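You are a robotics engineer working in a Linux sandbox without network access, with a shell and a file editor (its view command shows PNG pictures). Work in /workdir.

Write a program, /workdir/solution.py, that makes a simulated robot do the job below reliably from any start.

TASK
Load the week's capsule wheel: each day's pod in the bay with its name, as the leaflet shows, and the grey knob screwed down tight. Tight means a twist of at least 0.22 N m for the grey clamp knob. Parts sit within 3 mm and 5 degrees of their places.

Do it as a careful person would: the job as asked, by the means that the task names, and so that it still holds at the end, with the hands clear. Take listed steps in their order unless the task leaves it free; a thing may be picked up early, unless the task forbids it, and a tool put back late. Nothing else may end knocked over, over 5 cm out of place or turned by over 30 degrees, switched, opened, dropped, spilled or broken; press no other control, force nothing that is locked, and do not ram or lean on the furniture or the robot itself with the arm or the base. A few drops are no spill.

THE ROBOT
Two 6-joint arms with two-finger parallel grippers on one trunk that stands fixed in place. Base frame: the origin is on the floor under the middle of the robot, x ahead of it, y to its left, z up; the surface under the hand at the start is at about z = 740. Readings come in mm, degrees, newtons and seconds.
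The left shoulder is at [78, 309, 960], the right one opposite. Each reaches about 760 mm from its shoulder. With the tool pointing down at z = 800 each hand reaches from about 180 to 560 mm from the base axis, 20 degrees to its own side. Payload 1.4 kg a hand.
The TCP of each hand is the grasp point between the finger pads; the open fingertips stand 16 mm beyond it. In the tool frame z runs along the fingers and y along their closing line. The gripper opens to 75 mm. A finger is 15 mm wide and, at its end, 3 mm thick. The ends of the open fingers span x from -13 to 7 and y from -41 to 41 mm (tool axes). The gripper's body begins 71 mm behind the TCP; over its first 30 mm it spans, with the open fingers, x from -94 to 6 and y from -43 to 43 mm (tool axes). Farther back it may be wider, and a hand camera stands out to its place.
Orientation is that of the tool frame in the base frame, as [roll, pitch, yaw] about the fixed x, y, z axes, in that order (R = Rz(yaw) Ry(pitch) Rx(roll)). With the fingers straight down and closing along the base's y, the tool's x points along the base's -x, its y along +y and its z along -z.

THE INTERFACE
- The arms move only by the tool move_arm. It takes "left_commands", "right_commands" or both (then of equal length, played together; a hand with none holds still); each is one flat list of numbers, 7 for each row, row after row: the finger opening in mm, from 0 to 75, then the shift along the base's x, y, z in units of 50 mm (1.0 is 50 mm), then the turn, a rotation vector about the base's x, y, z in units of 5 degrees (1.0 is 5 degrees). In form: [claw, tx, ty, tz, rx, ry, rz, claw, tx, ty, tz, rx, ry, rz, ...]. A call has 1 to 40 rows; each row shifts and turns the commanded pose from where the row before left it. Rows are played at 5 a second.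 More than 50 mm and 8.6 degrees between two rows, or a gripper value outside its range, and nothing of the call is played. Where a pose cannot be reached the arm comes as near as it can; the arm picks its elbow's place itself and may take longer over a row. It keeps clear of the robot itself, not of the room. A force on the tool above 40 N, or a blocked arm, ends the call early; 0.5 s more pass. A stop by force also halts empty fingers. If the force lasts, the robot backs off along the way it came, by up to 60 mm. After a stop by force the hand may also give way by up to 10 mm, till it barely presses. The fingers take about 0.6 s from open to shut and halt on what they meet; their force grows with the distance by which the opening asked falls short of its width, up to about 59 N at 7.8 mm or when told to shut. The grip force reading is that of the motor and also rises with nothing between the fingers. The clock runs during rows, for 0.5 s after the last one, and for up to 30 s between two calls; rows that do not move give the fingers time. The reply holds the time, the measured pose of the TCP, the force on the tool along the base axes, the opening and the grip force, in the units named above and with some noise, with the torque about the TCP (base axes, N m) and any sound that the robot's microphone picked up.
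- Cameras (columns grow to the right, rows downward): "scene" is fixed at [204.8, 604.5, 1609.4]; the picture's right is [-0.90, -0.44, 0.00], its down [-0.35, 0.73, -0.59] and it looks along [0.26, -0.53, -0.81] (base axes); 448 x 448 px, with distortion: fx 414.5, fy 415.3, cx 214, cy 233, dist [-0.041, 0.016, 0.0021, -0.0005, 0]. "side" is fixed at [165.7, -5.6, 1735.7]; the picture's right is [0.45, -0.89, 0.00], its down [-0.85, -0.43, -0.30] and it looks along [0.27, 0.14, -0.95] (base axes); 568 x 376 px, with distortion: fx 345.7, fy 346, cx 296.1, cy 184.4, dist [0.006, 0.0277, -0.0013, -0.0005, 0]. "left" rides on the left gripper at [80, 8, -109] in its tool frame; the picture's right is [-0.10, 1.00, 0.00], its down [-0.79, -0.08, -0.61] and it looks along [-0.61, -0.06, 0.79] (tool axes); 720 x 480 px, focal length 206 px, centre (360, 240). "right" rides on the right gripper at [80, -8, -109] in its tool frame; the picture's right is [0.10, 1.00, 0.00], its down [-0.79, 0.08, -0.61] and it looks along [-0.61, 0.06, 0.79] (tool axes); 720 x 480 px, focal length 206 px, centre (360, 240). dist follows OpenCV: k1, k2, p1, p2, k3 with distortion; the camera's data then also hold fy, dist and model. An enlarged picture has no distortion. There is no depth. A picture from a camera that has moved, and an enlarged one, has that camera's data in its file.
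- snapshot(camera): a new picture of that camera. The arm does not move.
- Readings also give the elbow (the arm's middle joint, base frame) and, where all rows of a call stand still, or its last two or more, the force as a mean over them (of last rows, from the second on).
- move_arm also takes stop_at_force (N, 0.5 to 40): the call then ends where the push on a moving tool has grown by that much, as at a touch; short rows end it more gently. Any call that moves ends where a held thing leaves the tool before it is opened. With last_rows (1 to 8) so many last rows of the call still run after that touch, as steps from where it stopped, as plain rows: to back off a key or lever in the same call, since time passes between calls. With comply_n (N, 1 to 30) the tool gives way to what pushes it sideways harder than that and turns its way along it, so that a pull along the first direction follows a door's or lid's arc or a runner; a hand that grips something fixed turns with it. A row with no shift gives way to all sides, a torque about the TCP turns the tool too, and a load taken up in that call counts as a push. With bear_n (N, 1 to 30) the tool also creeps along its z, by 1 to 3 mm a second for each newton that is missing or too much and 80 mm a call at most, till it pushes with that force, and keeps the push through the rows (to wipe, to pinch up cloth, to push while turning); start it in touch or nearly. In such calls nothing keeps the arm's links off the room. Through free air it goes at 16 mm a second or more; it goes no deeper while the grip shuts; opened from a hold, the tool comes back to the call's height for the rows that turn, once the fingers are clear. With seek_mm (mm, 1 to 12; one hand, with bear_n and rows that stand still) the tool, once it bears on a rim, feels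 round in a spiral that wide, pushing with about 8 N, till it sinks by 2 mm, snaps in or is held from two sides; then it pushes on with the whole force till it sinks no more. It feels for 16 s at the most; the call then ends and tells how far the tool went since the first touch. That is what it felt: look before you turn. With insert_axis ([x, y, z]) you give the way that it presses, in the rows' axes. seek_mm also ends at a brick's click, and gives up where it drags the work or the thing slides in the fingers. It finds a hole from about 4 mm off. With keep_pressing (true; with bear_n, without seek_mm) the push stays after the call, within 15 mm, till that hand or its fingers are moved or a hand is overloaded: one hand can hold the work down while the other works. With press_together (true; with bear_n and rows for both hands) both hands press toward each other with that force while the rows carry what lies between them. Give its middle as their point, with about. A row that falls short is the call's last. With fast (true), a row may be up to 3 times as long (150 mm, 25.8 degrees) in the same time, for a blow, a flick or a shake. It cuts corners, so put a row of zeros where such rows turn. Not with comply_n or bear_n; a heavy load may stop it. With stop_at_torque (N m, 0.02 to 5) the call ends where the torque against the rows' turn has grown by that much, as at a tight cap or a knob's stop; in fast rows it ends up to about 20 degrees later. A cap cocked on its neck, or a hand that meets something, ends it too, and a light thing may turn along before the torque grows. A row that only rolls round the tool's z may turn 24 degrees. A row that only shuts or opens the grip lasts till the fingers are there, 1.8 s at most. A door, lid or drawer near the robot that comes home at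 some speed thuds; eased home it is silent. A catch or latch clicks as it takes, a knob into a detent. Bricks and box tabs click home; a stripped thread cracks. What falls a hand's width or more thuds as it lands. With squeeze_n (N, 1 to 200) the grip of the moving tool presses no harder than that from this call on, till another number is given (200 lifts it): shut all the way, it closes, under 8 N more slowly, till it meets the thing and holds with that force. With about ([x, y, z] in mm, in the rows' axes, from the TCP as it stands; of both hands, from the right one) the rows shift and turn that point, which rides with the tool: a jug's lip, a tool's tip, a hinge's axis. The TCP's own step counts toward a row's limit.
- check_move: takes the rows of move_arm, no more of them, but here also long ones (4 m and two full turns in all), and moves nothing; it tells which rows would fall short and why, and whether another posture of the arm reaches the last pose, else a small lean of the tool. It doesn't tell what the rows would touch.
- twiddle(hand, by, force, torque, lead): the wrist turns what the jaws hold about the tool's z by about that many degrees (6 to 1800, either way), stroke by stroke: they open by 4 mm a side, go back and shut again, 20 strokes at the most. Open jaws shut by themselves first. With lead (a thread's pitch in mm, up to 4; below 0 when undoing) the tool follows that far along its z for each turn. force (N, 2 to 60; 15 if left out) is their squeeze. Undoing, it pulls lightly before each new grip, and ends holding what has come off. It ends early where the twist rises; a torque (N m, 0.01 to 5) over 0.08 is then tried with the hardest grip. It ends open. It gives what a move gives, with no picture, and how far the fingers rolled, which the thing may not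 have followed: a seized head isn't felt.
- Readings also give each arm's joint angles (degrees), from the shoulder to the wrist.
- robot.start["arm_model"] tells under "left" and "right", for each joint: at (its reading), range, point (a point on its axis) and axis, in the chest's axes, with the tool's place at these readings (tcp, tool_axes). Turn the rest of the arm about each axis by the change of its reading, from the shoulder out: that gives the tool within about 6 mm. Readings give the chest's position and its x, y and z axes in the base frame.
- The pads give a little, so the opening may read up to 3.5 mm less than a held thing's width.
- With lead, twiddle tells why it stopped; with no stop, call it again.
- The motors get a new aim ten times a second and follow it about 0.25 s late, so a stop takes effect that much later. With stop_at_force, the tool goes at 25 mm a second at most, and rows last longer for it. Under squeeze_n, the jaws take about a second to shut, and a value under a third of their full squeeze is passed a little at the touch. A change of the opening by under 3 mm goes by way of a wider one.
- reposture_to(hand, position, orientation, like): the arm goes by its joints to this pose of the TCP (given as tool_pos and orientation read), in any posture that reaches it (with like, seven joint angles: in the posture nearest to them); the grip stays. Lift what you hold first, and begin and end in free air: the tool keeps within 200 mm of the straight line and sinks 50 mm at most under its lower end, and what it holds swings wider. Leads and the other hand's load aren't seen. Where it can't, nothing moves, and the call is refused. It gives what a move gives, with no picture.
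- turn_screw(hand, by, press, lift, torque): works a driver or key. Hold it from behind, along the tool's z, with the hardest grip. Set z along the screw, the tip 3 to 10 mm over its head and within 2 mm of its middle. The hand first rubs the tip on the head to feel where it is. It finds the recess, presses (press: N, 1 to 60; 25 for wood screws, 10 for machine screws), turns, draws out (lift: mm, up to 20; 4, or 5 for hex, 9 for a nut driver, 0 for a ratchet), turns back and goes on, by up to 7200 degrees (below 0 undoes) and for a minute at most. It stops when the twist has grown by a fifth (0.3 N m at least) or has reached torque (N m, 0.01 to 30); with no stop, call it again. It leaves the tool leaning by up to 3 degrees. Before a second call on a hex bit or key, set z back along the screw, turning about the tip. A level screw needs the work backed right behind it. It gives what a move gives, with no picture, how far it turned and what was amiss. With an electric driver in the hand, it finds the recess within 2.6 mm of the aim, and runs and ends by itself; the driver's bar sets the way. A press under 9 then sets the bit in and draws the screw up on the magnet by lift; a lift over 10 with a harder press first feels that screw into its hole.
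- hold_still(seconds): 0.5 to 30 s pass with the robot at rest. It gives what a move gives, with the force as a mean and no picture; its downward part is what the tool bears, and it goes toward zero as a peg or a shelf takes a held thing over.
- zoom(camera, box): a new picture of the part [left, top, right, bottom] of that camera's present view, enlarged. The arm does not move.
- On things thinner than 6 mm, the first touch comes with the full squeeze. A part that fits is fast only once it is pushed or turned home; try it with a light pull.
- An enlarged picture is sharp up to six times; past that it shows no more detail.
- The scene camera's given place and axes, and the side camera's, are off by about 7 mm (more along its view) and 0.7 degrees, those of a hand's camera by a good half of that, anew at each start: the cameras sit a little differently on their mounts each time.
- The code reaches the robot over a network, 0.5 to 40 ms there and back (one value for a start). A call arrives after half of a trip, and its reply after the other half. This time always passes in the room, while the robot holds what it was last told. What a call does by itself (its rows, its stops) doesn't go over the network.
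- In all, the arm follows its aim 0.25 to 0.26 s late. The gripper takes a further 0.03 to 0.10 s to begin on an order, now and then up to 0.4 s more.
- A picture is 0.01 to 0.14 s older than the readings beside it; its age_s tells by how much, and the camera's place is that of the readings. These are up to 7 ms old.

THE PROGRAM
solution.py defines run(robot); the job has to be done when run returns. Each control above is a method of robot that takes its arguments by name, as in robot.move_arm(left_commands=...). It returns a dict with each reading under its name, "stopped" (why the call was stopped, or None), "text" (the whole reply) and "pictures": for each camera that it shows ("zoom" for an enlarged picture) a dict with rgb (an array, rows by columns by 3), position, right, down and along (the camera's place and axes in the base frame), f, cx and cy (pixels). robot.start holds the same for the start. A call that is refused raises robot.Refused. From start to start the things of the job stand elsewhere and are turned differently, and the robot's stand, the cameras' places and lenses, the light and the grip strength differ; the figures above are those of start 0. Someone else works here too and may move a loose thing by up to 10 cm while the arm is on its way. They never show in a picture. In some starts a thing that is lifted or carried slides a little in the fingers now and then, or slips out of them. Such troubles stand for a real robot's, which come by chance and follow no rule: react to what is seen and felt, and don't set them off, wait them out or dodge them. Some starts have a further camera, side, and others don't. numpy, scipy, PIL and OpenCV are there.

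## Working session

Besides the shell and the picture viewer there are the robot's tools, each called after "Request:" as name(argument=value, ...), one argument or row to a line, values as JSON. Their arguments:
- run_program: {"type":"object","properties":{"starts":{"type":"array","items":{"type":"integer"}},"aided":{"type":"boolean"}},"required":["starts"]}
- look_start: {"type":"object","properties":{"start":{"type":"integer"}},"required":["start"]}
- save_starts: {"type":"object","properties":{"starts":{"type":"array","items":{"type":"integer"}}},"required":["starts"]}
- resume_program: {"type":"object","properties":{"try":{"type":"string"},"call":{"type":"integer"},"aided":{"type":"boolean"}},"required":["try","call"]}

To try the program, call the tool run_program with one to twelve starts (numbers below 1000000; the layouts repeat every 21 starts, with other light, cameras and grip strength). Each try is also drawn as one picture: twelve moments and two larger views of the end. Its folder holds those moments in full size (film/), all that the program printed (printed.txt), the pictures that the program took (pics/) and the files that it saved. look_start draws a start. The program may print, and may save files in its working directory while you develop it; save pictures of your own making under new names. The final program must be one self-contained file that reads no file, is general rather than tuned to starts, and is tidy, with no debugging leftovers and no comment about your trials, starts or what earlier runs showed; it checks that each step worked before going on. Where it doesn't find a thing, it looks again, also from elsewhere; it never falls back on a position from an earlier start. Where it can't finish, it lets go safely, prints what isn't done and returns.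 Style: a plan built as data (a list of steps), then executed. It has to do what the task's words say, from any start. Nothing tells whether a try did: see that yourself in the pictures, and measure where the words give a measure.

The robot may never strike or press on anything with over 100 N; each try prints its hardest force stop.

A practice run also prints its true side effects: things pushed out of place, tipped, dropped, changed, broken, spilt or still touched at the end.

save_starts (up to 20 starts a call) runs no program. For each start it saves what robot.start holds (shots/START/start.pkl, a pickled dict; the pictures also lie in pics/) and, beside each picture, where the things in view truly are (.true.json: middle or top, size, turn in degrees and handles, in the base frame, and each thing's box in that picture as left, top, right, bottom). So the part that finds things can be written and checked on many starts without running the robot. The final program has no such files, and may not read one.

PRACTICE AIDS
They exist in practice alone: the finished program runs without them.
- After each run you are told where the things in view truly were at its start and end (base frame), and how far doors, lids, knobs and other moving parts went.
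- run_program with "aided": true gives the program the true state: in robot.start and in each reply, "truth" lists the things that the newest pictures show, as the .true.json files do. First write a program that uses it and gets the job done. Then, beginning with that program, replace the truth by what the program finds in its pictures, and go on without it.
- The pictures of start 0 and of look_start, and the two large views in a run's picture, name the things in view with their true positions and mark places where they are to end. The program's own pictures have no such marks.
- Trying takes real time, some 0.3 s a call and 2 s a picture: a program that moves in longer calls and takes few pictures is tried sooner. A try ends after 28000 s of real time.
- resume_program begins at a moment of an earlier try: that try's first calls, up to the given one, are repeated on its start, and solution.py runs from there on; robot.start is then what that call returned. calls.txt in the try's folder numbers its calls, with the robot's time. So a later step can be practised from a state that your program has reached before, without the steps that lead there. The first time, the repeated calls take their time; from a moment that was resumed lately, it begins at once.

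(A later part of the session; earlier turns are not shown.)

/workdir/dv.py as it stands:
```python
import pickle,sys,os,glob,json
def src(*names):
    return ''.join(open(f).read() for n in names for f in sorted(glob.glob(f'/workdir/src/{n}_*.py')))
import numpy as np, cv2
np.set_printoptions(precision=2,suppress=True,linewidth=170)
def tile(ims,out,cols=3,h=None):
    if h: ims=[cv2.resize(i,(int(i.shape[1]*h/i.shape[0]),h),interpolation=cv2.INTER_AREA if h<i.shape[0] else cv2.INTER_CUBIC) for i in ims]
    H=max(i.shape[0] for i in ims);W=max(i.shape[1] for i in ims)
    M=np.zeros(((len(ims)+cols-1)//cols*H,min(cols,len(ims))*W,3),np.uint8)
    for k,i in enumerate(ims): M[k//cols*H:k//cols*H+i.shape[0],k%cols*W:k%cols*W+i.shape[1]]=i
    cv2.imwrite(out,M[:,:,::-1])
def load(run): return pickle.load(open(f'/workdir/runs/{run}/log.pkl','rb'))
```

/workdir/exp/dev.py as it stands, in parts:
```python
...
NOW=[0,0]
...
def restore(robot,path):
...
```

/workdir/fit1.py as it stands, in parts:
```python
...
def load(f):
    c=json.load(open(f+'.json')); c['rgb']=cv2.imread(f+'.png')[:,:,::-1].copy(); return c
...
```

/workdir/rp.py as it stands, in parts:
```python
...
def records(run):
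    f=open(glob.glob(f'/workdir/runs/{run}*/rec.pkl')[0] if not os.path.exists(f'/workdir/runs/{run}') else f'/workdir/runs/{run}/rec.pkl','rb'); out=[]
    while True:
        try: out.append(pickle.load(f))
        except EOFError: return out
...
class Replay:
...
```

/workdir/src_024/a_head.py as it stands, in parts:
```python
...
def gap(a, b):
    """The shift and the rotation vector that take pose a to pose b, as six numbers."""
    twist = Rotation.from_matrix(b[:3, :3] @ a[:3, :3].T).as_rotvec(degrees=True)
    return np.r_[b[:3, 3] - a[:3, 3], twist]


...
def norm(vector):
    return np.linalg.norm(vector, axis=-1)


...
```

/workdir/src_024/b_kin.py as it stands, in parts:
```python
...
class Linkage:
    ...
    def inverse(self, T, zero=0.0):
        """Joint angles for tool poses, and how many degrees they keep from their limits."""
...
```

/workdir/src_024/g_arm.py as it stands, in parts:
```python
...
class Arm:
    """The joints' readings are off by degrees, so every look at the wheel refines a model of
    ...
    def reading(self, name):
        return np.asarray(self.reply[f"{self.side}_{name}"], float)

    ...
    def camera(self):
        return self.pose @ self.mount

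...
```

```bash
cd /workdir; cat > t18.py <<'E'
from rp import *
import rp
rp.log=lambda *a:None
runname,n,method,last=sys.argv[1],int(sys.argv[2]),sys.argv[3],int(sys.argv[4])
rec=records(runname); R=Replay(rec,last+1)
R.last=max(j for j in range(n+1) if rec[j][0] not in('zoom','snapshot')); R.i=n; R.hold_still=lambda seconds: rec[R.last][2]
job=restore(R,f'runs/{runname}/state_{n}.pkl')
a=job.arms[0]; print(a.linkage.limits.T,a.linkage.crank,a.errors[a.ZERO]); print(rec[0][2]['arm_model']['left']['range'])
_p=Arm.play
def play(s,aims,*x,**k):
    r=_p(s,aims,*x,**k)
    qs=np.array([s.linkage.inverse(T)[0] for T in aims]) if len(aims) else np.zeros((1,6))
    print(NOW[0],s.side,'aim',s.aim[:3,3],'miss',gap(s.aim,s.read),'elbow aims',qs[:,2].min().round(1),qs[-1,2].round(1),'q',s.joints,'cam',s.camera[:3,3],'F',s.reading('contact_force'))
    return r
Arm.play=play
try: exec(method)
except (End,Setback) as e: print('ended',e)
E
ls runs/025_start8/state*; python t18.py 025_start8 158 'job.seat(job.scene.pods[2])' 190;  python t18.py 025_start8 188 'job.lookouts.rotate(-1);job.seat(job.scene.pods[2])' 222
```

```text
runs/025_start8/state_142.pkl
runs/025_start8/state_158.pkl
runs/025_start8/state_188.pkl
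runs/025_start8/state_20.pkl
runs/025_start8/state_223.pkl
runs/025_start8/state_255.pkl
runs/025_start8/state_289.pkl
runs/025_start8/state_321.pkl
runs/025_start8/state_353.pkl
runs/025_start8/state_75.pkl
runs/025_start8/state_91.pkl
[[-110.   -88.    23.8  -88.   -88.  -118. ]
 [ 110.   118.   175.    88.    88.   118. ]] 13.76066135100082 [-0.6 -0.1  0.3  1.3 -2.3 -1.5]
[[-148.0, 173.0], [-88.0, 118.0], [0.0, 0.0], [2.0, 175.0], [-88.0, 88.0], [2.0, 178.0], [-118.0, 118.0]]
159 left aim [ 316.7  312.6 1041.8] miss [-0.6 -0.6  0.4  0.   0.  -0.2] elbow aims 49.4 107.1 q [  4.1 -18.  107.1  63.    3.1   3.6] cam [-358.5  213.   352.1] F [ 1.7 -0.3  1.1]
160 right aim [ 317.   -99.1 1041.7] miss [-0.6 -0.7  0.2  0.1  0.3  0.2] elbow aims 91.0 91.0 q [41.6  0.2 91.  67.  16.5 38.7] cam [-350.3 -221.1  349. ] F [-1.2 -0.9 -0.8]
172 right aim [ 298.5 -453.2 1017.8] miss [ 1.2 -1.2  0.9 -0.3 -0.  -0.1] elbow aims 91.2 98.3 q [-34.7  -2.8  97.9  69.5 -11.5 -33. ] cam [-358.6 -574.4  343.4] F [ 0.3 -0.5 -0.3]
173 left aim [708.6 103.9 826. ] miss [ -4.6   2.7 -11.    0.3   1.6   0.1] elbow aims 24.8 24.8 q [-16.5  78.   25.9  30.2   1.2   1. ] cam [25.6 45.2 81.1] F [-8.1  2.7 -1.5]
176 left aim [710.4  97.7 815.9] miss [-4.   3.9 -8.8  0.7  1.5  0.2] elbow aims 16.2 16.2 q [-16.8  84.9  13.8  35.5   1.2   0.5] cam [24.  42.9 72.1] F [ 1.1  0.4 -0.5]
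177 left aim [712.2 104.4 784.1] miss [ 2.4 -0.5  8.1 -0.1 -0.8  0.3] elbow aims 14.1 15.0 q [-16.2  85.5  16.9  29.9   2.3   1.5] cam [32.2 47.4 52.6] F [-0.3 -1.  -0.4]
179 left aim [710.2 100.6 820.6] miss [ 5.2  1.   4.7 -0.4 -1.5 -0.1] elbow aims 14.2 16.2 q [-16.5  81.3  18.6  31.2   1.6   0.8] cam [32.1 43.5 82.5] F [ 6.8 -1.6 -4.5]
180 left aim [710.  107.3 781. ] miss [-0.4 -0.2  4.3  0.1  0.1  0.1] elbow aims 14.1 15.0 q [-16.   87.3  13.8  33.1   2.7   1.8] cam [28.  51.1 50.4] F [ 1.3 -1.  -0.5]
182 left aim [713.   99.7 820. ] miss [ 2.4  2.6  6.7 -0.3 -0.6 -0.2] elbow aims 14.3 16.2 q [-16.4  82.1  16.6  32.5   1.6   0.6] cam [32.1 43.8 84.2] F [-2.4  1.2  0.9]
183 left aim [711.6 106.7 780.7] miss [-0.7 -0.4 -5.9  0.   0.2  0.1] elbow aims 14.0 15.0 q [-16.1  87.3  16.3  30.1   2.5   1.5] cam [29.  49.9 38.8] F [-0.1 -0.2 -3.2]
185 left aim [710.4 101.  820.1] miss [-0.1  2.1 -8.8  0.2  0.1 -0.2] elbow aims 14.2 16.2 q [-17.1  81.2  21.   30.6  -1.4  -1.8] cam [24.5 37.4 72.8] F [ 7.  -1.7 -3.7]
186 left aim [710.2 107.8 780.5] miss [-10.8   2.8 -26.5   1.    3.1   0.4] elbow aims 14.0 15.0 q [-16.5  89.2  15.2  32.9  -0.5  -1.1] cam [16.1 46.1 27.2] F [-1.6  0.2 -5.2]
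ended the Wednesday pod is not where it was
[[-110.   -88.    23.8  -88.   -88.  -118. ]
 [ 110.   118.   175.    88.    88.   118. ]] 13.76066135100082 [-0.6 -0.   0.3  1.2 -2.3 -1.5]
[[-148.0, 173.0], [-88.0, 118.0], [0.0, 0.0], [2.0, 175.0], [-88.0, 88.0], [2.0, 178.0], [-118.0, 118.0]]
189 left aim [ 337.9  456.2 1028.6] miss [ 0.2 -0.2  4.4  0.3 -0.3  0. ] elbow aims 18.2 91.0 q [31.2  2.  90.3 68.8 11.1 29.5] cam [-332.2  353.5  358.1] F [-1.7 -1.1 -0.4]
190 right aim [ 342.9 -239.7 1033. ] miss [-0.9  0.  -1.9  0.2  0.7  0.2] elbow aims 96.8 96.8 q [12.  -4.3 96.9 67.7  3.1 11.8] cam [-316.9 -360.5  353.3] F [-0.2 -0.1 -0.2]
204 right aim [ 298.7 -453.1 1015.5] miss [ 0.8 -1.3  1.  -0.3 -0.  -0. ] elbow aims 96.6 98.5 q [-34.5  -2.5  98.1  69.4 -11.  -32.9] cam [-357.7 -575.5  341.2] F [0.7 1.  0.3]
205 left aim [710.8  90.5 826.5] miss [ 0.8  1.2 -0.1  0.1  0.1 -0.3] elbow aims 31.7 31.7 q [-20.4  75.8  31.   22.8 -14.2 -11.9] cam [18.6 -5.1 75.7] F [ 3.3  0.4 -0.3]
208 left aim [711.5  84.9 813.2] miss [0.  2.9 0.5 0.7 0.2 0.1] elbow aims 35.0 35.0 q [-20.5  75.8  34.3  18.9 -13.2 -12. ] cam [19.4 -6.2 63.8] F [-2.8  0.2  0.3]
209 left aim [709.4  93.5 779.1] miss [ 3.  -4.  33.9 -0.6 -1.3  0.1] elbow aims 35.2 37.2 q [-20.1  75.   36.3  17.2 -12.1 -11.5] cam [20.4 -2.7 62.1] F [-0.4 -1.3  7.7]
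211 left aim [712.8  92.8 817.9] miss [ 0.4 -0.7  2.4 -0.2  0.2 -0.4] elbow aims 35.8 35.8 q [-20.   74.8  34.9  18.9 -12.6 -12.1] cam [21.  -2.5 69.7] F [-1.4 -0.1 -0.9]
212 left aim [707.5  99.6 773. ] miss [ 3.5 -5.3 37.8 -0.6 -1.3 -0.2] elbow aims 36.4 38.4 q [-19.7  74.9  36.5  17.8 -11.8 -11.2] cam [19.1  2.  62.1] F [-12.3   3.3  10.8]
214 left aim [711.7  93.4 812.8] miss [ 1.2  1.1  5.1  0.2 -0.3 -0.1] elbow aims 36.1 36.1 q [-20.   74.7  35.7  18.4 -13.5 -12. ] cam [20.5 -1.5 67.2] F [-6.2  2.6  0.5]
215 left aim [706.9 101.3 769.5] miss [ 5.2 -6.  42.2 -0.8 -1.8 -0.3] elbow aims 36.8 38.6 q [-19.6  74.8  36.8  17.4 -11.9 -11.3] cam [20.1  2.5 62.2] F [-6.2  1.6  9.1]
217 left aim [709.   94.9 803.1] miss [ 2.6 -0.1  9.3 -0.  -0.6 -0.4] elbow aims 36.0 36.0 q [-20.   75.5  34.9  19.1 -13.4 -12.1] cam [19.4 -1.1 63.6] F [-18.4   6.8   3.5]
218 left aim [705.7 102.4 766.5] miss [ 6.7 -5.8 44.  -0.9 -1.9  0.2] elbow aims 36.6 38.4 q [-19.6  75.5  35.3  18.5 -12.4 -11.7] cam [20.3  2.1 61.9] F [-15.4   4.7  11.4]
220 left aim [708.7  94.4 805.1] miss [ 2.5  0.1  8.  -0.2 -0.4 -0.3] elbow aims 35.4 37.4 q [-19.9  74.9  36.1  18.3 -13.  -12. ] cam [19.  -0.6 63.9] F [-16.9   6.9   1.5]
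221 left aim [704.1 102.3 763.4] miss [ 7.8 -6.9 48.2 -1.2 -2.5  0. ] elbow aims 37.7 39.1 q [-19.6  74.6  37.1  17.3 -12.  -11.5] cam [19.8  2.2 62.1] F [ 2.4 -2.1 10.7]
ended the fingers did not get round the Wednesday pod
```

```bash
cd /workdir; cat > t19.py <<'E'
from rp import *
rows=[]
for d in sorted(glob.glob('runs/02[45]_*')):
    rec=records(d[5:]); last=rec[0][2]
    for n,(name,k,r) in enumerate(rec):
        if name!='move_arm': continue
        s='left' if 'left_commands' in k else 'right'
        c=np.array(k[s+'_commands']).reshape(-1,7)
        dc=c[:,1:4].sum(0)*50; dr=np.array(r[s+'_tool_pos'])-last[s+'_tool_pos']
        e0,e1=last[s+'_joint angles'][3],r[s+'_joint angles'][3]
        if not r['stopped'] and c[-1,0]==c[0,0] and norm(dc)>10: rows.append((d[5:],n,e0,e1,*(dr-dc),len(c),np.abs(c[-1,1:]).sum()==0))
        last=r
pickle.dump(rows,open('v/rows.pkl','wb'))
A=np.array([r[2:] for r in rows],float)
e=A[:,:2].min(1)
for lo,hi in((0,18),(18,22),(22,26),(26,30),(30,35),(35,45),(45,60),(60,200)):
    m=(e>=lo)&(e<hi)&(A[:,6]>0)
    if m.any(): print(lo,hi,m.sum(),'err pct',np.percentile(norm(A[m,2:5]),(25,50,75,95)),sorted({r[0] for r,x in zip(rows,m) if x})[:6] if hi<31 else '')
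E
python t19.py
```

```text
0 18 17 err pct [  8.3  18.6  32.3 102.3] ['024_start3', '025_start12', '025_start2', '025_start6', '025_start8']
18 22 21 err pct [ 7.1 10.2 18.9 38.8] ['024_start3', '024_start8', '025_start0', '025_start12', '025_start2', '025_start5']
22 26 36 err pct [ 3.9  6.5  8.4 13.6] ['024_start3', '024_start8', '024_start9', '025_start0', '025_start11', '025_start13']
26 30 66 err pct [ 4.1  6.1  7.6 13. ] ['024_start19', '024_start3', '024_start8', '024_start9', '025_start0', '025_start1']
30 35 164 err pct [ 4.1  6.3  9.  36.1] 
35 45 505 err pct [ 4.6  7.5 10.8 22.5] 
45 60 477 err pct [ 3.8  7.4 10.  19.3] 
60 200 1459 err pct [ 2.4  4.   6.7 12.4] 
```

```bash
cd /workdir; python -c "
import pickle,numpy as np
np.set_printoptions(precision=1,suppress=True)
for r in pickle.load(open('v/rows.pkl','rb')):
    if min(r[2:4])<23 and r[0]!='025_start8': print(r[0],r[1],r[2],r[3],np.array(r[4:7]),r[7],r[8])
"; awk -F'[][ ]' '$2>=262 && $2<=342' runs/025_start6/log.txt | grep -v "trim\|check_bays" | cut -c1-170
```

```text
024_start3 226 35.4 17.4 [ -2.3   1.2 -17.7] 7 True
024_start3 228 17.4 102.2 [1.6 0.  5.8] 17 True
024_start3 470 41.3 22.9 [-0.8 -0.5  7.3] 21 True
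024_start3 471 22.9 25.7 [ 3.7 -3.2 -6.6] 2 True
024_start3 505 40.6 20.4 [-5.3  1.2  0.2] 21 True
024_start3 512 41.2 20.9 [-14.2   5.5  -9.1] 21 True
024_start3 513 20.9 25.3 [ 25.8 -12.7  26. ] 4 True
024_start3 519 40.8 21.0 [-14.8   6.2 -10. ] 21 True
024_start3 520 21.0 24.3 [ 27.6 -14.1  26. ] 4 True
024_start3 526 41.4 18.4 [-9.2  3.5 -5.4] 21 True
024_start3 527 18.4 22.9 [ 20.2 -10.9  17.7] 2 True
024_start3 529 22.3 41.8 [-6.8  5.7 -7.5] 21 True
024_start3 540 41.8 22.1 [ 1.1 -0.8  7.9] 21 True
024_start3 541 22.1 26.8 [-1.4 -2.6 -8.2] 2 True
024_start3 547 41.7 22.6 [-6.5  3.7 -1.5] 21 True
024_start3 554 42.3 22.1 [-5.5  1.3 -0.7] 21 True
024_start3 586 19.1 23.2 [  4.8  -1.4 -17. ] 4 True
024_start8 249 43.3 18.1 [ 2.3 -0.4  0.4] 5 False
024_start8 250 18.1 19.0 [-1.2  1.9  0.8] 9 True
024_start8 252 19.0 21.1 [-2.3  0.1 -8.7] 5 False
024_start8 253 21.1 18.8 [0.7 1.5 4. ] 9 True
024_start8 255 18.8 26.2 [ 3.3 -1.4  8.7] 6 False
025_start0 335 27.9 22.5 [-0.3  0.9 -2.5] 2 False
025_start0 336 22.5 28.1 [ 2.2 -1.9  1.8] 11 True
025_start0 338 28.1 21.8 [-2.5  1.8 -4.2] 5 False
025_start0 339 21.8 26.2 [ 3.  -1.2  9.7] 11 True
025_start0 346 29.9 22.9 [ 2.6  0.8 -4.4] 7 True
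025_start0 348 22.9 90.1 [-3.9  0.4  0.5] 16 True
025_start0 454 40.0 21.3 [ 5.9 -1.  34.1] 28 True
025_start0 457 21.3 18.9 [ -7.6   6.1 -32.9] 6 False
025_start0 458 18.9 32.8 [-3.6 -3.1  5.3] 7 True
025_start12 227 34.5 16.6 [-2.1  3.3 -2.2] 4 False
025_start12 228 16.6 30.6 [15.4 -6.1 13.7] 8 True
025_start12 230 30.6 17.2 [-7.9 -0.1 -2.6] 5 True
025_start12 231 17.2 78.1 [-11.6   8.1 -13. ] 18 True
025_start12 266 19.6 30.7 [ 4.5 -3.4 -1.4] 8 True
025_start12 268 30.7 17.5 [ 4.3 -1.3  5.7] 5 False
025_start12 269 17.5 18.7 [-4.8  1.9 -2.2] 10 True
025_start12 276 20.6 40.1 [4.8 0.3 2.6] 4 False
025_start2 178 29.6 22.1 [-1.4  1.1 -5.7] 4 False
025_start2 179 22.1 17.8 [-1.6 -3.  -3.5] 9 True
025_start2 181 17.8 18.1 [ 2.5 -0.1  6.6] 5 False
025_start2 182 18.1 14.7 [15.1 -9.5 30.9] 9 True
025_start2 184 14.7 18.5 [-18.    9.3 -35.5] 10 True
025_start2 185 18.5 80.5 [-1.  -0.6 -7.9] 19 True
025_start5 142 31.4 18.6 [-1.8 -3.  -7. ] 5 True
025_start5 144 18.6 114.6 [-2.9  0.6  2.9] 15 True
025_start5 302 33.8 22.8 [2.8 1.4 0.2] 4 False
025_start5 303 22.8 32.5 [-2.3 -1.3 -0. ] 8 True
025_start6 119 31.9 21.8 [ -8.2   1.6 -18.9] 5 True
025_start6 121 21.8 143.5 [-3.8 -1.1  8.4] 19 True
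025_start6 251 18.0 30.4 [ 7.4 -2.8 14. ] 8 True
025_start6 253 30.4 16.4 [ 0.8  0.3 -2.6] 4 False
025_start6 254 16.4 14.4 [16.1 -5.3 27.5] 9 True
025_start6 256 14.4 26.4 [-22.    6.6 -38. ] 7 False
025_start6 276 35.3 15.8 [ 7.6 -3.   4.6] 7 True
025_start6 278 15.8 30.7 [ 191.7 -221.2 -177.3] 16 True
[263 312s]    approach miss [ 0.4  0.9  6.1  0.1  0.3 -0.1]
[264 312s]    learn left fit0.99/221 [ 0.1  0.1 -0.6  0.1  0.3 -0.1]
[264 312s]    held at [-3.7  0.7 10.  -1.3 -1.9  0.2] F [ 1.4 -0.4  1.2]
[266 316s]    approach miss [-2.9  0.1  4.   0.3  0.7 -0.2]
[267 316s]    learn left fit1.00/213 [ 0.3  0.4 -0.5  0.   0.3  0. ]
[267 316s]    held at [-5.3 -1.1 10.1 -1.2 -2.1 -0.1] F [-7.9  2.7  0.4]
[269 320s]    approach miss [-1.3  0.  -1.1  0.2  0.3  0. ]
[270 320s]    learn left fit0.99/217 [ 0.3 -0.1  0.2  0.   0.3 -0. ]
[270 320s]    held at [-0.6 -0.4  6.8 -1.3 -2.9  0.2] F [-10.3   3.6  -2.5]
[272 321s]    learn left fit0.99/218 [-0.6  0.2 -0.7  0.   0.3  0. ]
[272 321s]    held at [-0.7 -0.3  7.3 -1.4 -3.   0.2] F [-6.   1.2  0.2]
[274 323s]    learn left fit1.00/217 [-0.5  0.7 -0.4  0.1  0.1  0. ]
[274 323s]    held at [-0.8 -1.   1.4 -1.3 -2.6 -0.1] F [ 2.2 -0.6  3.3]
[274 323s] > release 4.00
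[277 326s]    learn left fit0.95/222 [-6.5  1.2 -2.6  0.1  0.4 -0.1]
[277 326s] > seat Sat
[277 326s] saved
[277 326s] > survey Sat
[278 327s]    travel left [-167.6  218.5  288. ] h177.6 t153.0 -> None 
[279 331s]    travel right [-187.4 -205.2  288. ] h-178.4 t153.0 -> None 
[280 331s]    learn left fit0.93/239 [ 7.1 -2.3 -1.  -0.3 -0.   0.1]
[281 331s]    learn right fit1.00/269 [ 0.5 -0.9 -1.  -0.1  0.1 -0.1]
[284 331s]    measure left Sat [-109.7  323.6   10. ] -> [-105.1  327.2    8.6] h170.2 t18.0 fit0.99/100 
[285 331s]    measure left cla [-73.7  25.7  -8. ] -> None fit0.99/100
[286 331s]    measure left cla [77.  -8.5 -8. ] -> None fit0.99/100
[287 331s]    measure right cla [124.9 197.1   0. ] -> [124.6 195.7  -1.3] h-0.0 t0.2 fit0.97/149 
[287 331s]    search [left,right] [Sat,Sun,cla] -> None 
[287 331s]    next_transfer True -> <left Sat w40 slant10 room19 [-165.  -90.    2.] h150.0 t0.0> 
[287 331s] > pick <left Sat w40 slant10 room19 [-165.  -90.    2.] h150.0 t0.0>
[288 337s]    travel right [-205.2 -655.6  268. ] h-178.4 t160.0 -> None 
[289 338s]    travel left [-106.7  319.8   68.5] h-100.2 t171.7 -> None 
[290 338s]    learn left fit0.98/239 [-3.5  1.   0.7  0.1  0.3  0.1]
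[291 338s]    measure left Sat -> [-104.5  326.9   11.1] h170.2 t17.8 fit0.99/100 [-0.8  7.2 -1.   0.2  0.4  0. ] 
[294 345s]    approach miss [  21.5 -203.6   30.8    8.5   -3.8   -8.1]
[295 345s]    measure left Sat -> None fit0.00/0
[295 345s] SETBACK in pick the Saturday pod is not where it was
[295 345s] > recover
[296 350s] > seat Sat
[296 350s] saved
[296 350s] > survey Sat
[297 351s]    travel left [-141.9  357.6  278. ] h177.6 t160.0 -> None 
[298 355s]    travel right [-163.6 -344.6  278. ] h-178.4 t160.0 -> None 
[299 355s]    learn left fit1.00/220 [ 1.5 -1.8  2.3 -0.3 -0.4 -0.1]
[300 355s]    learn right fit0.95/287 [-2.  -1.6 -1.5 -0.2 -0.2  0.1]
[303 355s]    measure left Sat [-108.5  323.2   10. ] -> [-107.2  330.9    8.2] h175.7 t18.6 fit0.90/91 
[304 355s]    measure right Sun [-133.5 -281.3   10. ] -> [-123.9 -270.8   -2.4] h-120.3 t18.4 fit0.83/110 
[305 355s]    measure left cla [-37.2 -30.3  -8.4] -> None fit0.85/87
[306 355s]    measure left cla [-56.8  37.1   5.2] -> None fit0.85/87
[307 355s]    measure right cla [128.6 202.9   0. ] -> [123.9 196.1  -0.8] h-0.0 t0.3 fit0.99/152 
[307 355s]    search [left,right] [Sat,Sun,cla] -> None 
[307 355s]    next_transfer True -> <left Sat w40 slant25 room27 [-165.  -90.    2.] h120.0 t0.0> 
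[307 355s] > pick <left Sat w40 slant25 room27 [-165.  -90.    2.] h120.0 t0.0>
[308 360s]    travel right [-205.2 -655.6  268. ] h-178.4 t160.0 -> None 
[309 361s]    travel left [-109.   305.5   76.2] h85.9 t173.1 -> None 
[310 361s]    learn left fit0.94/255 [-3.3  2.2 -2.6  0.1  0.5  0. ]
[311 361s]    measure left Sat -> [-108.6  332.4    9.1] h179.4 t18.2 fit1.00/68 [-1.5 29.5 -9.4  0.3  0.7  3.8] 
[311 361s]    next_transfer True -> <left Sat w40 slant25 room27 [-165.  -90.    2.] h120.0 t0.0> 
[311 361s] > pick <left Sat w40 slant25 room27 [-165.  -90.    2.] h120.0 t0.0>
[313 363s]    travel left [-109.9  334.8   66.8] h89.6 t173.0 -> None 
[314 363s]    learn left fit0.98/234 [-0.4 -0.1 -0.8 -0.   0.3  0.1]
[315 363s]    measure left Sat -> [-108.6  334.9    8.7] h179.2 t18.1 fit1.00/59 [ 0.   2.6 -0.4  0.1 -0.2 -0.2] 
[318 373s]    approach miss [ -13.7 -104.7   13.2   -4.6   -1.4   31.1]
[319 373s]    measure left Sat -> [-104.7  327.5   12.6] h170.8 t17.6 fit0.98/100 [ 3.9 -7.4  3.9  0.6 -1.7 -8.3] 
[321 380s]    approach miss [ -13.1 -105.1   13.    -4.8   -2.5   30.8]
[322 380s]    measure left Sat -> [-104.5  326.9   13.3] h170.7 t17.6 fit0.96/80 [-0.6 -1.2  3.   0.4 -0.8 -2.6] 
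[324 387s]    approach miss [ -14.4 -106.1   10.8   -4.5   -3.    31. ]
[325 387s]    measure left Sat -> [-104.   327.    12.3] h170.7 t17.6 fit0.99/83 [ 0.1 -0.3  0.8  0.3 -0.6 -0.8] 
[327 395s]    approach miss [ -13.7 -105.9   10.6   -4.7   -2.8   30.7]
[328 395s]    measure left Sat -> [-103.7  327.    11.6] h170.8 t17.6 fit0.98/82 [ 0.2 -0.1 -0.3  0.2 -1.  -0.2] 
[330 402s]    approach miss [ -14.3 -104.6   11.6   -4.9   -2.9   31. ]
[331 402s]    measure left Sat -> [-104.3  328.1   11.4] h170.8 t18.0 fit0.95/82 [-0.5  1.1 -0.3 -0.1 -0.8  0. ] 
[331 402s] SETBACK in pick the fingers did not get round the Saturday pod
[331 402s] > recover
[332 405s] > seat Sat
[332 405s] saved
[332 405s] > survey Sat
[333 409s]    travel left [-108.9  186.1  248. ] h177.6 t160.0 -> None 
[334 413s]    travel right [-128.3 -173.6  248. ] h-178.4 t160.0 -> None 
[335 413s]    learn left fit0.98/314 [-2.9  0.7 -1.   0.   0.5  0.1]
[336 413s]    learn right fit0.99/279 [-0.9  0.5 -0.4  0.   0.1  0.1]
[339 413s]    measure left Sat [-107.4  325.3   10. ] -> [-104.8  324.4   12.2] h170.7 t17.5 fit1.00/112 
[340 413s]    measure right Sun [-134.5 -280.7   10. ] -> [-130.2 -275.3   10.1] h-122.7 t13.2 fit0.95/106 
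[341 413s]    measure left cla [126.  196.2   0. ] -> [123.8 195.1  -1. ] h-0.0 t0.2 fit0.88/148 
[341 413s]    search [left,right] [Sat,Sun,cla] -> None 
[341 413s]    next_transfer True -> <left Sat w40 slant5 room43 [-165.  -90.    2.] h120.0 t0.0> 
[341 413s] > pick <left Sat w40 slant5 room43 [-165.  -90.    2.] h120.0 t0.0>
[342 419s]    travel right [-205.2 -655.6  268. ] h-178.4 t160.0 -> None 
```

```bash
cd /workdir; python - <<'E'
from rp import *
rec=records('025_start6')
for n in (276,278,289):
    print(n,np.array(rec[n][1]['left_commands']).reshape(-1,7)[:6]); print(rec[n][2]['text'][:1800]); print([k for k in rec[n][2]], rec[n][2]['stopped'])
E
```

```text
276 [[48.   0.   0.   0.2 -0.  -0.  -0. ]
 [48.  -0.   0.   0.2 -0.   0.  -0. ]
 [48.  -0.   0.   0.1  0.   0.1 -0. ]
 [48.   0.   0.   0.2 -0.   0.  -0. ]
 [48.   0.   0.   0.2 -0.   0.  -0. ]
 [48.  -0.   0.   0.1 -0.   0.  -0. ]]
clock: 325.9
left_tool_pos: [559.5, 133.6, 844.3]
left_orientation: [-178.6, 13.6, -113.1]
left_contact_force: [-0.1, -0.7, 1.3]
left_moment: [-0.03, -0.07, 0.02]
left_grip_width: 47.9
left_finger_force: 0.0
left_joint angles: [18.0, 74.4, 0.0, 15.8, 87.2, 103.4, 84.4]
left_elbow: [319.5, 214.6, 1029.6]
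right_tool_pos: [295.3, -508.9, 1031.2]
right_orientation: [-178.0, 24.2, -179.5]
right_contact_force: [0.3, 0.0, -0.3]
right_moment: [0.0, -0.01, -0.03]
right_grip_width: 10.3
right_finger_force: 0.1
right_joint angles: [-44.5, -0.3, 0.0, 93.4, 67.9, 74.6, -42.0]
right_elbow: [73.1, -314.2, 1221.8]
left joints allow a turn about the tool's z of: [0.0, -30.0]
chest position: [0.0, -0.1, 959.9]
chest axes: [[1.0, 0.0, 0.0], [0.0, 1.0, 0.0], [0.0, 0.0, 1.0]]
['stopped', 'text', 'clock', 'left_tool_pos', 'left_orientation', 'left_contact_force', 'left_moment', 'left_grip_width', 'left_finger_force', 'left_joint angles', 'left_elbow', 'right_tool_pos', 'right_orientation', 'right_contact_force', 'right_moment', 'right_grip_width', 'right_finger_force', 'right_joint angles', 'right_elbow', "left joints allow a turn about the tool's z of", 'chest position', 'chest axes', 'pictures'] None
278 [[10.  -0.3  0.1  0.3  0.2  0.5  0. ]
 [10.  -0.3  0.4  0.5 -0.1  0.5 -0.7]
 [10.  -0.1  0.4  0.6 -0.4 -0.1 -1. ]
 [10.  -0.2  0.5  0.5 -0.3 -0.1 -1. ]
 [10.  -0.3  0.5  0.5 -0.3 -0.2 -1.1]
 [10.  -0.3  0.5  0.5 -0.2 -0.2 -1.1]]
clock: 327.2
left_tool_pos: [532.2, 152.8, 865.8]
left_orientation: [176.5, 12.5, -116.5]
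left_contact_force: [6.6, -3.4, 0.1]
left_moment: [0.07, 0.0, 0.0]
left_grip_width: 10.3
left_finger_force: 0.1
left_joint angles: [16.7, 64.5, 0.0, 30.7, 86.2, 102.9, 80.8]
left_elbow: [308.0, 226.4, 1075.2]
left hand out of reach, approached as far as the arm can: row 2 (row 2: joint 4 at its end (1 is at the shoulder); short by 11.0 mm and 2.0 degrees)
right_tool_pos: [295.4, -508.8, 1031.2]
right_orientation: [-178.0, 24.2, -179.5]
right_contact_force: [0.4, -0.4, 0.0]
right_moment: [0.02, 0.04, -0.04]
right_grip_width: 10.3
right_finger_force: 0.1
right_joint angles: [-44.5, -0.3, 0.0, 93.4, 67.9, 74.6, -42.0]
right_elbow: [73.1, -314.2, 1221.8]
left joints allow a turn about the tool's z of: [0.0, -30.0]
chest position: [0.0, -0.1, 959.9]
chest axes: [[1.0, 0.0, -0.0001], [0.0, 1.0, 0.0], [0.0001, 0.0, 1.0]]
['stopped', 'text', 'clock', 'left_tool_pos', 'left_orientation', 'left_contact_force', 'left_moment', 'left_grip_width', 'left_finger_force', 'left_joint angles', 'left_elbow', 'left hand out of reach, approached as far as the arm can', 'right_tool_pos', 'right_orientation', 'right_contact_force', 'right_moment', 'right_grip_width', 'right_finger_force', 'right_joint angles', 'right_elbow', "left joints allow a turn about the tool's z of", 'chest position', 'chest axes', 'pictures'] None
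289 [[58.   0.3 -0.2  0.1 -0.1  0.2  0.7]
 [58.   0.5 -0.4 -0.1 -0.3  0.4  1.2]
 [58.   0.5 -0.4 -0.1 -0.2  0.4  1.3]
 [58.   0.5 -0.4 -0.2 -0.1  0.3  1.3]
 [58.   0.4 -0.5 -0.3 -0.   0.3  1.3]
 [58.   0.3 -0.5 -0.4  0.1  0.2  1.3]]
clock: 337.9
left_tool_pos: [527.6, 154.4, 859.7]
left_orientation: [175.1, 12.0, -116.6]
left_contact_force: [-5.1, 2.0, -0.7]
left_moment: [0.02, -0.06, 0.04]
left_grip_width: 58.4
left_finger_force: 0.1
left_joint angles: [16.6, 64.7, 0.0, 31.8, 86.3, 102.6, 80.8]
left_elbow: [308.8, 226.4, 1072.4]
left hand out of reach, approached as far as the arm can: row 1 (row 1: joint 4 at its end (1 is at the shoulder); short by 15.0 mm and 3.0 degrees)
right_tool_pos: [298.4, -511.3, 1029.9]
right_orientation: [-177.8, 24.4, -178.8]
right_contact_force: [1.1, -0.3, 0.4]
right_moment: [-0.01, 0.0, 0.02]
right_grip_width: 10.3
right_finger_force: 0.0
right_joint angles: [-44.4, 0.2, 0.0, 93.2, 67.3, 74.5, -42.4]
right_elbow: [76.9, -314.6, 1224.2]
left joints allow a turn about the tool's z of: [0.0, -30.0]
chest position: [0.0, -0.1, 959.9]
chest axes: [[1.0, 0.0, 0.0], [0.0, 1.0, 0.0], [0.0, 0.0, 1.0]]
['stopped', 'text', 'clock', 'left_tool_pos', 'left_orientation', 'left_contact_force', 'left_moment', 'left_grip_width', 'left_finger_force', 'left_joint angles', 'left_elbow', 'left hand out of reach, approached as far as the arm can', 'right_tool_pos', 'right_orientation', 'right_contact_force', 'right_moment', 'right_grip_width', 'right_finger_force', 'right_joint angles', 'right_elbow', "left joints allow a turn about the tool's z of", 'chest position', 'chest axes', 'pictures'] None
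```

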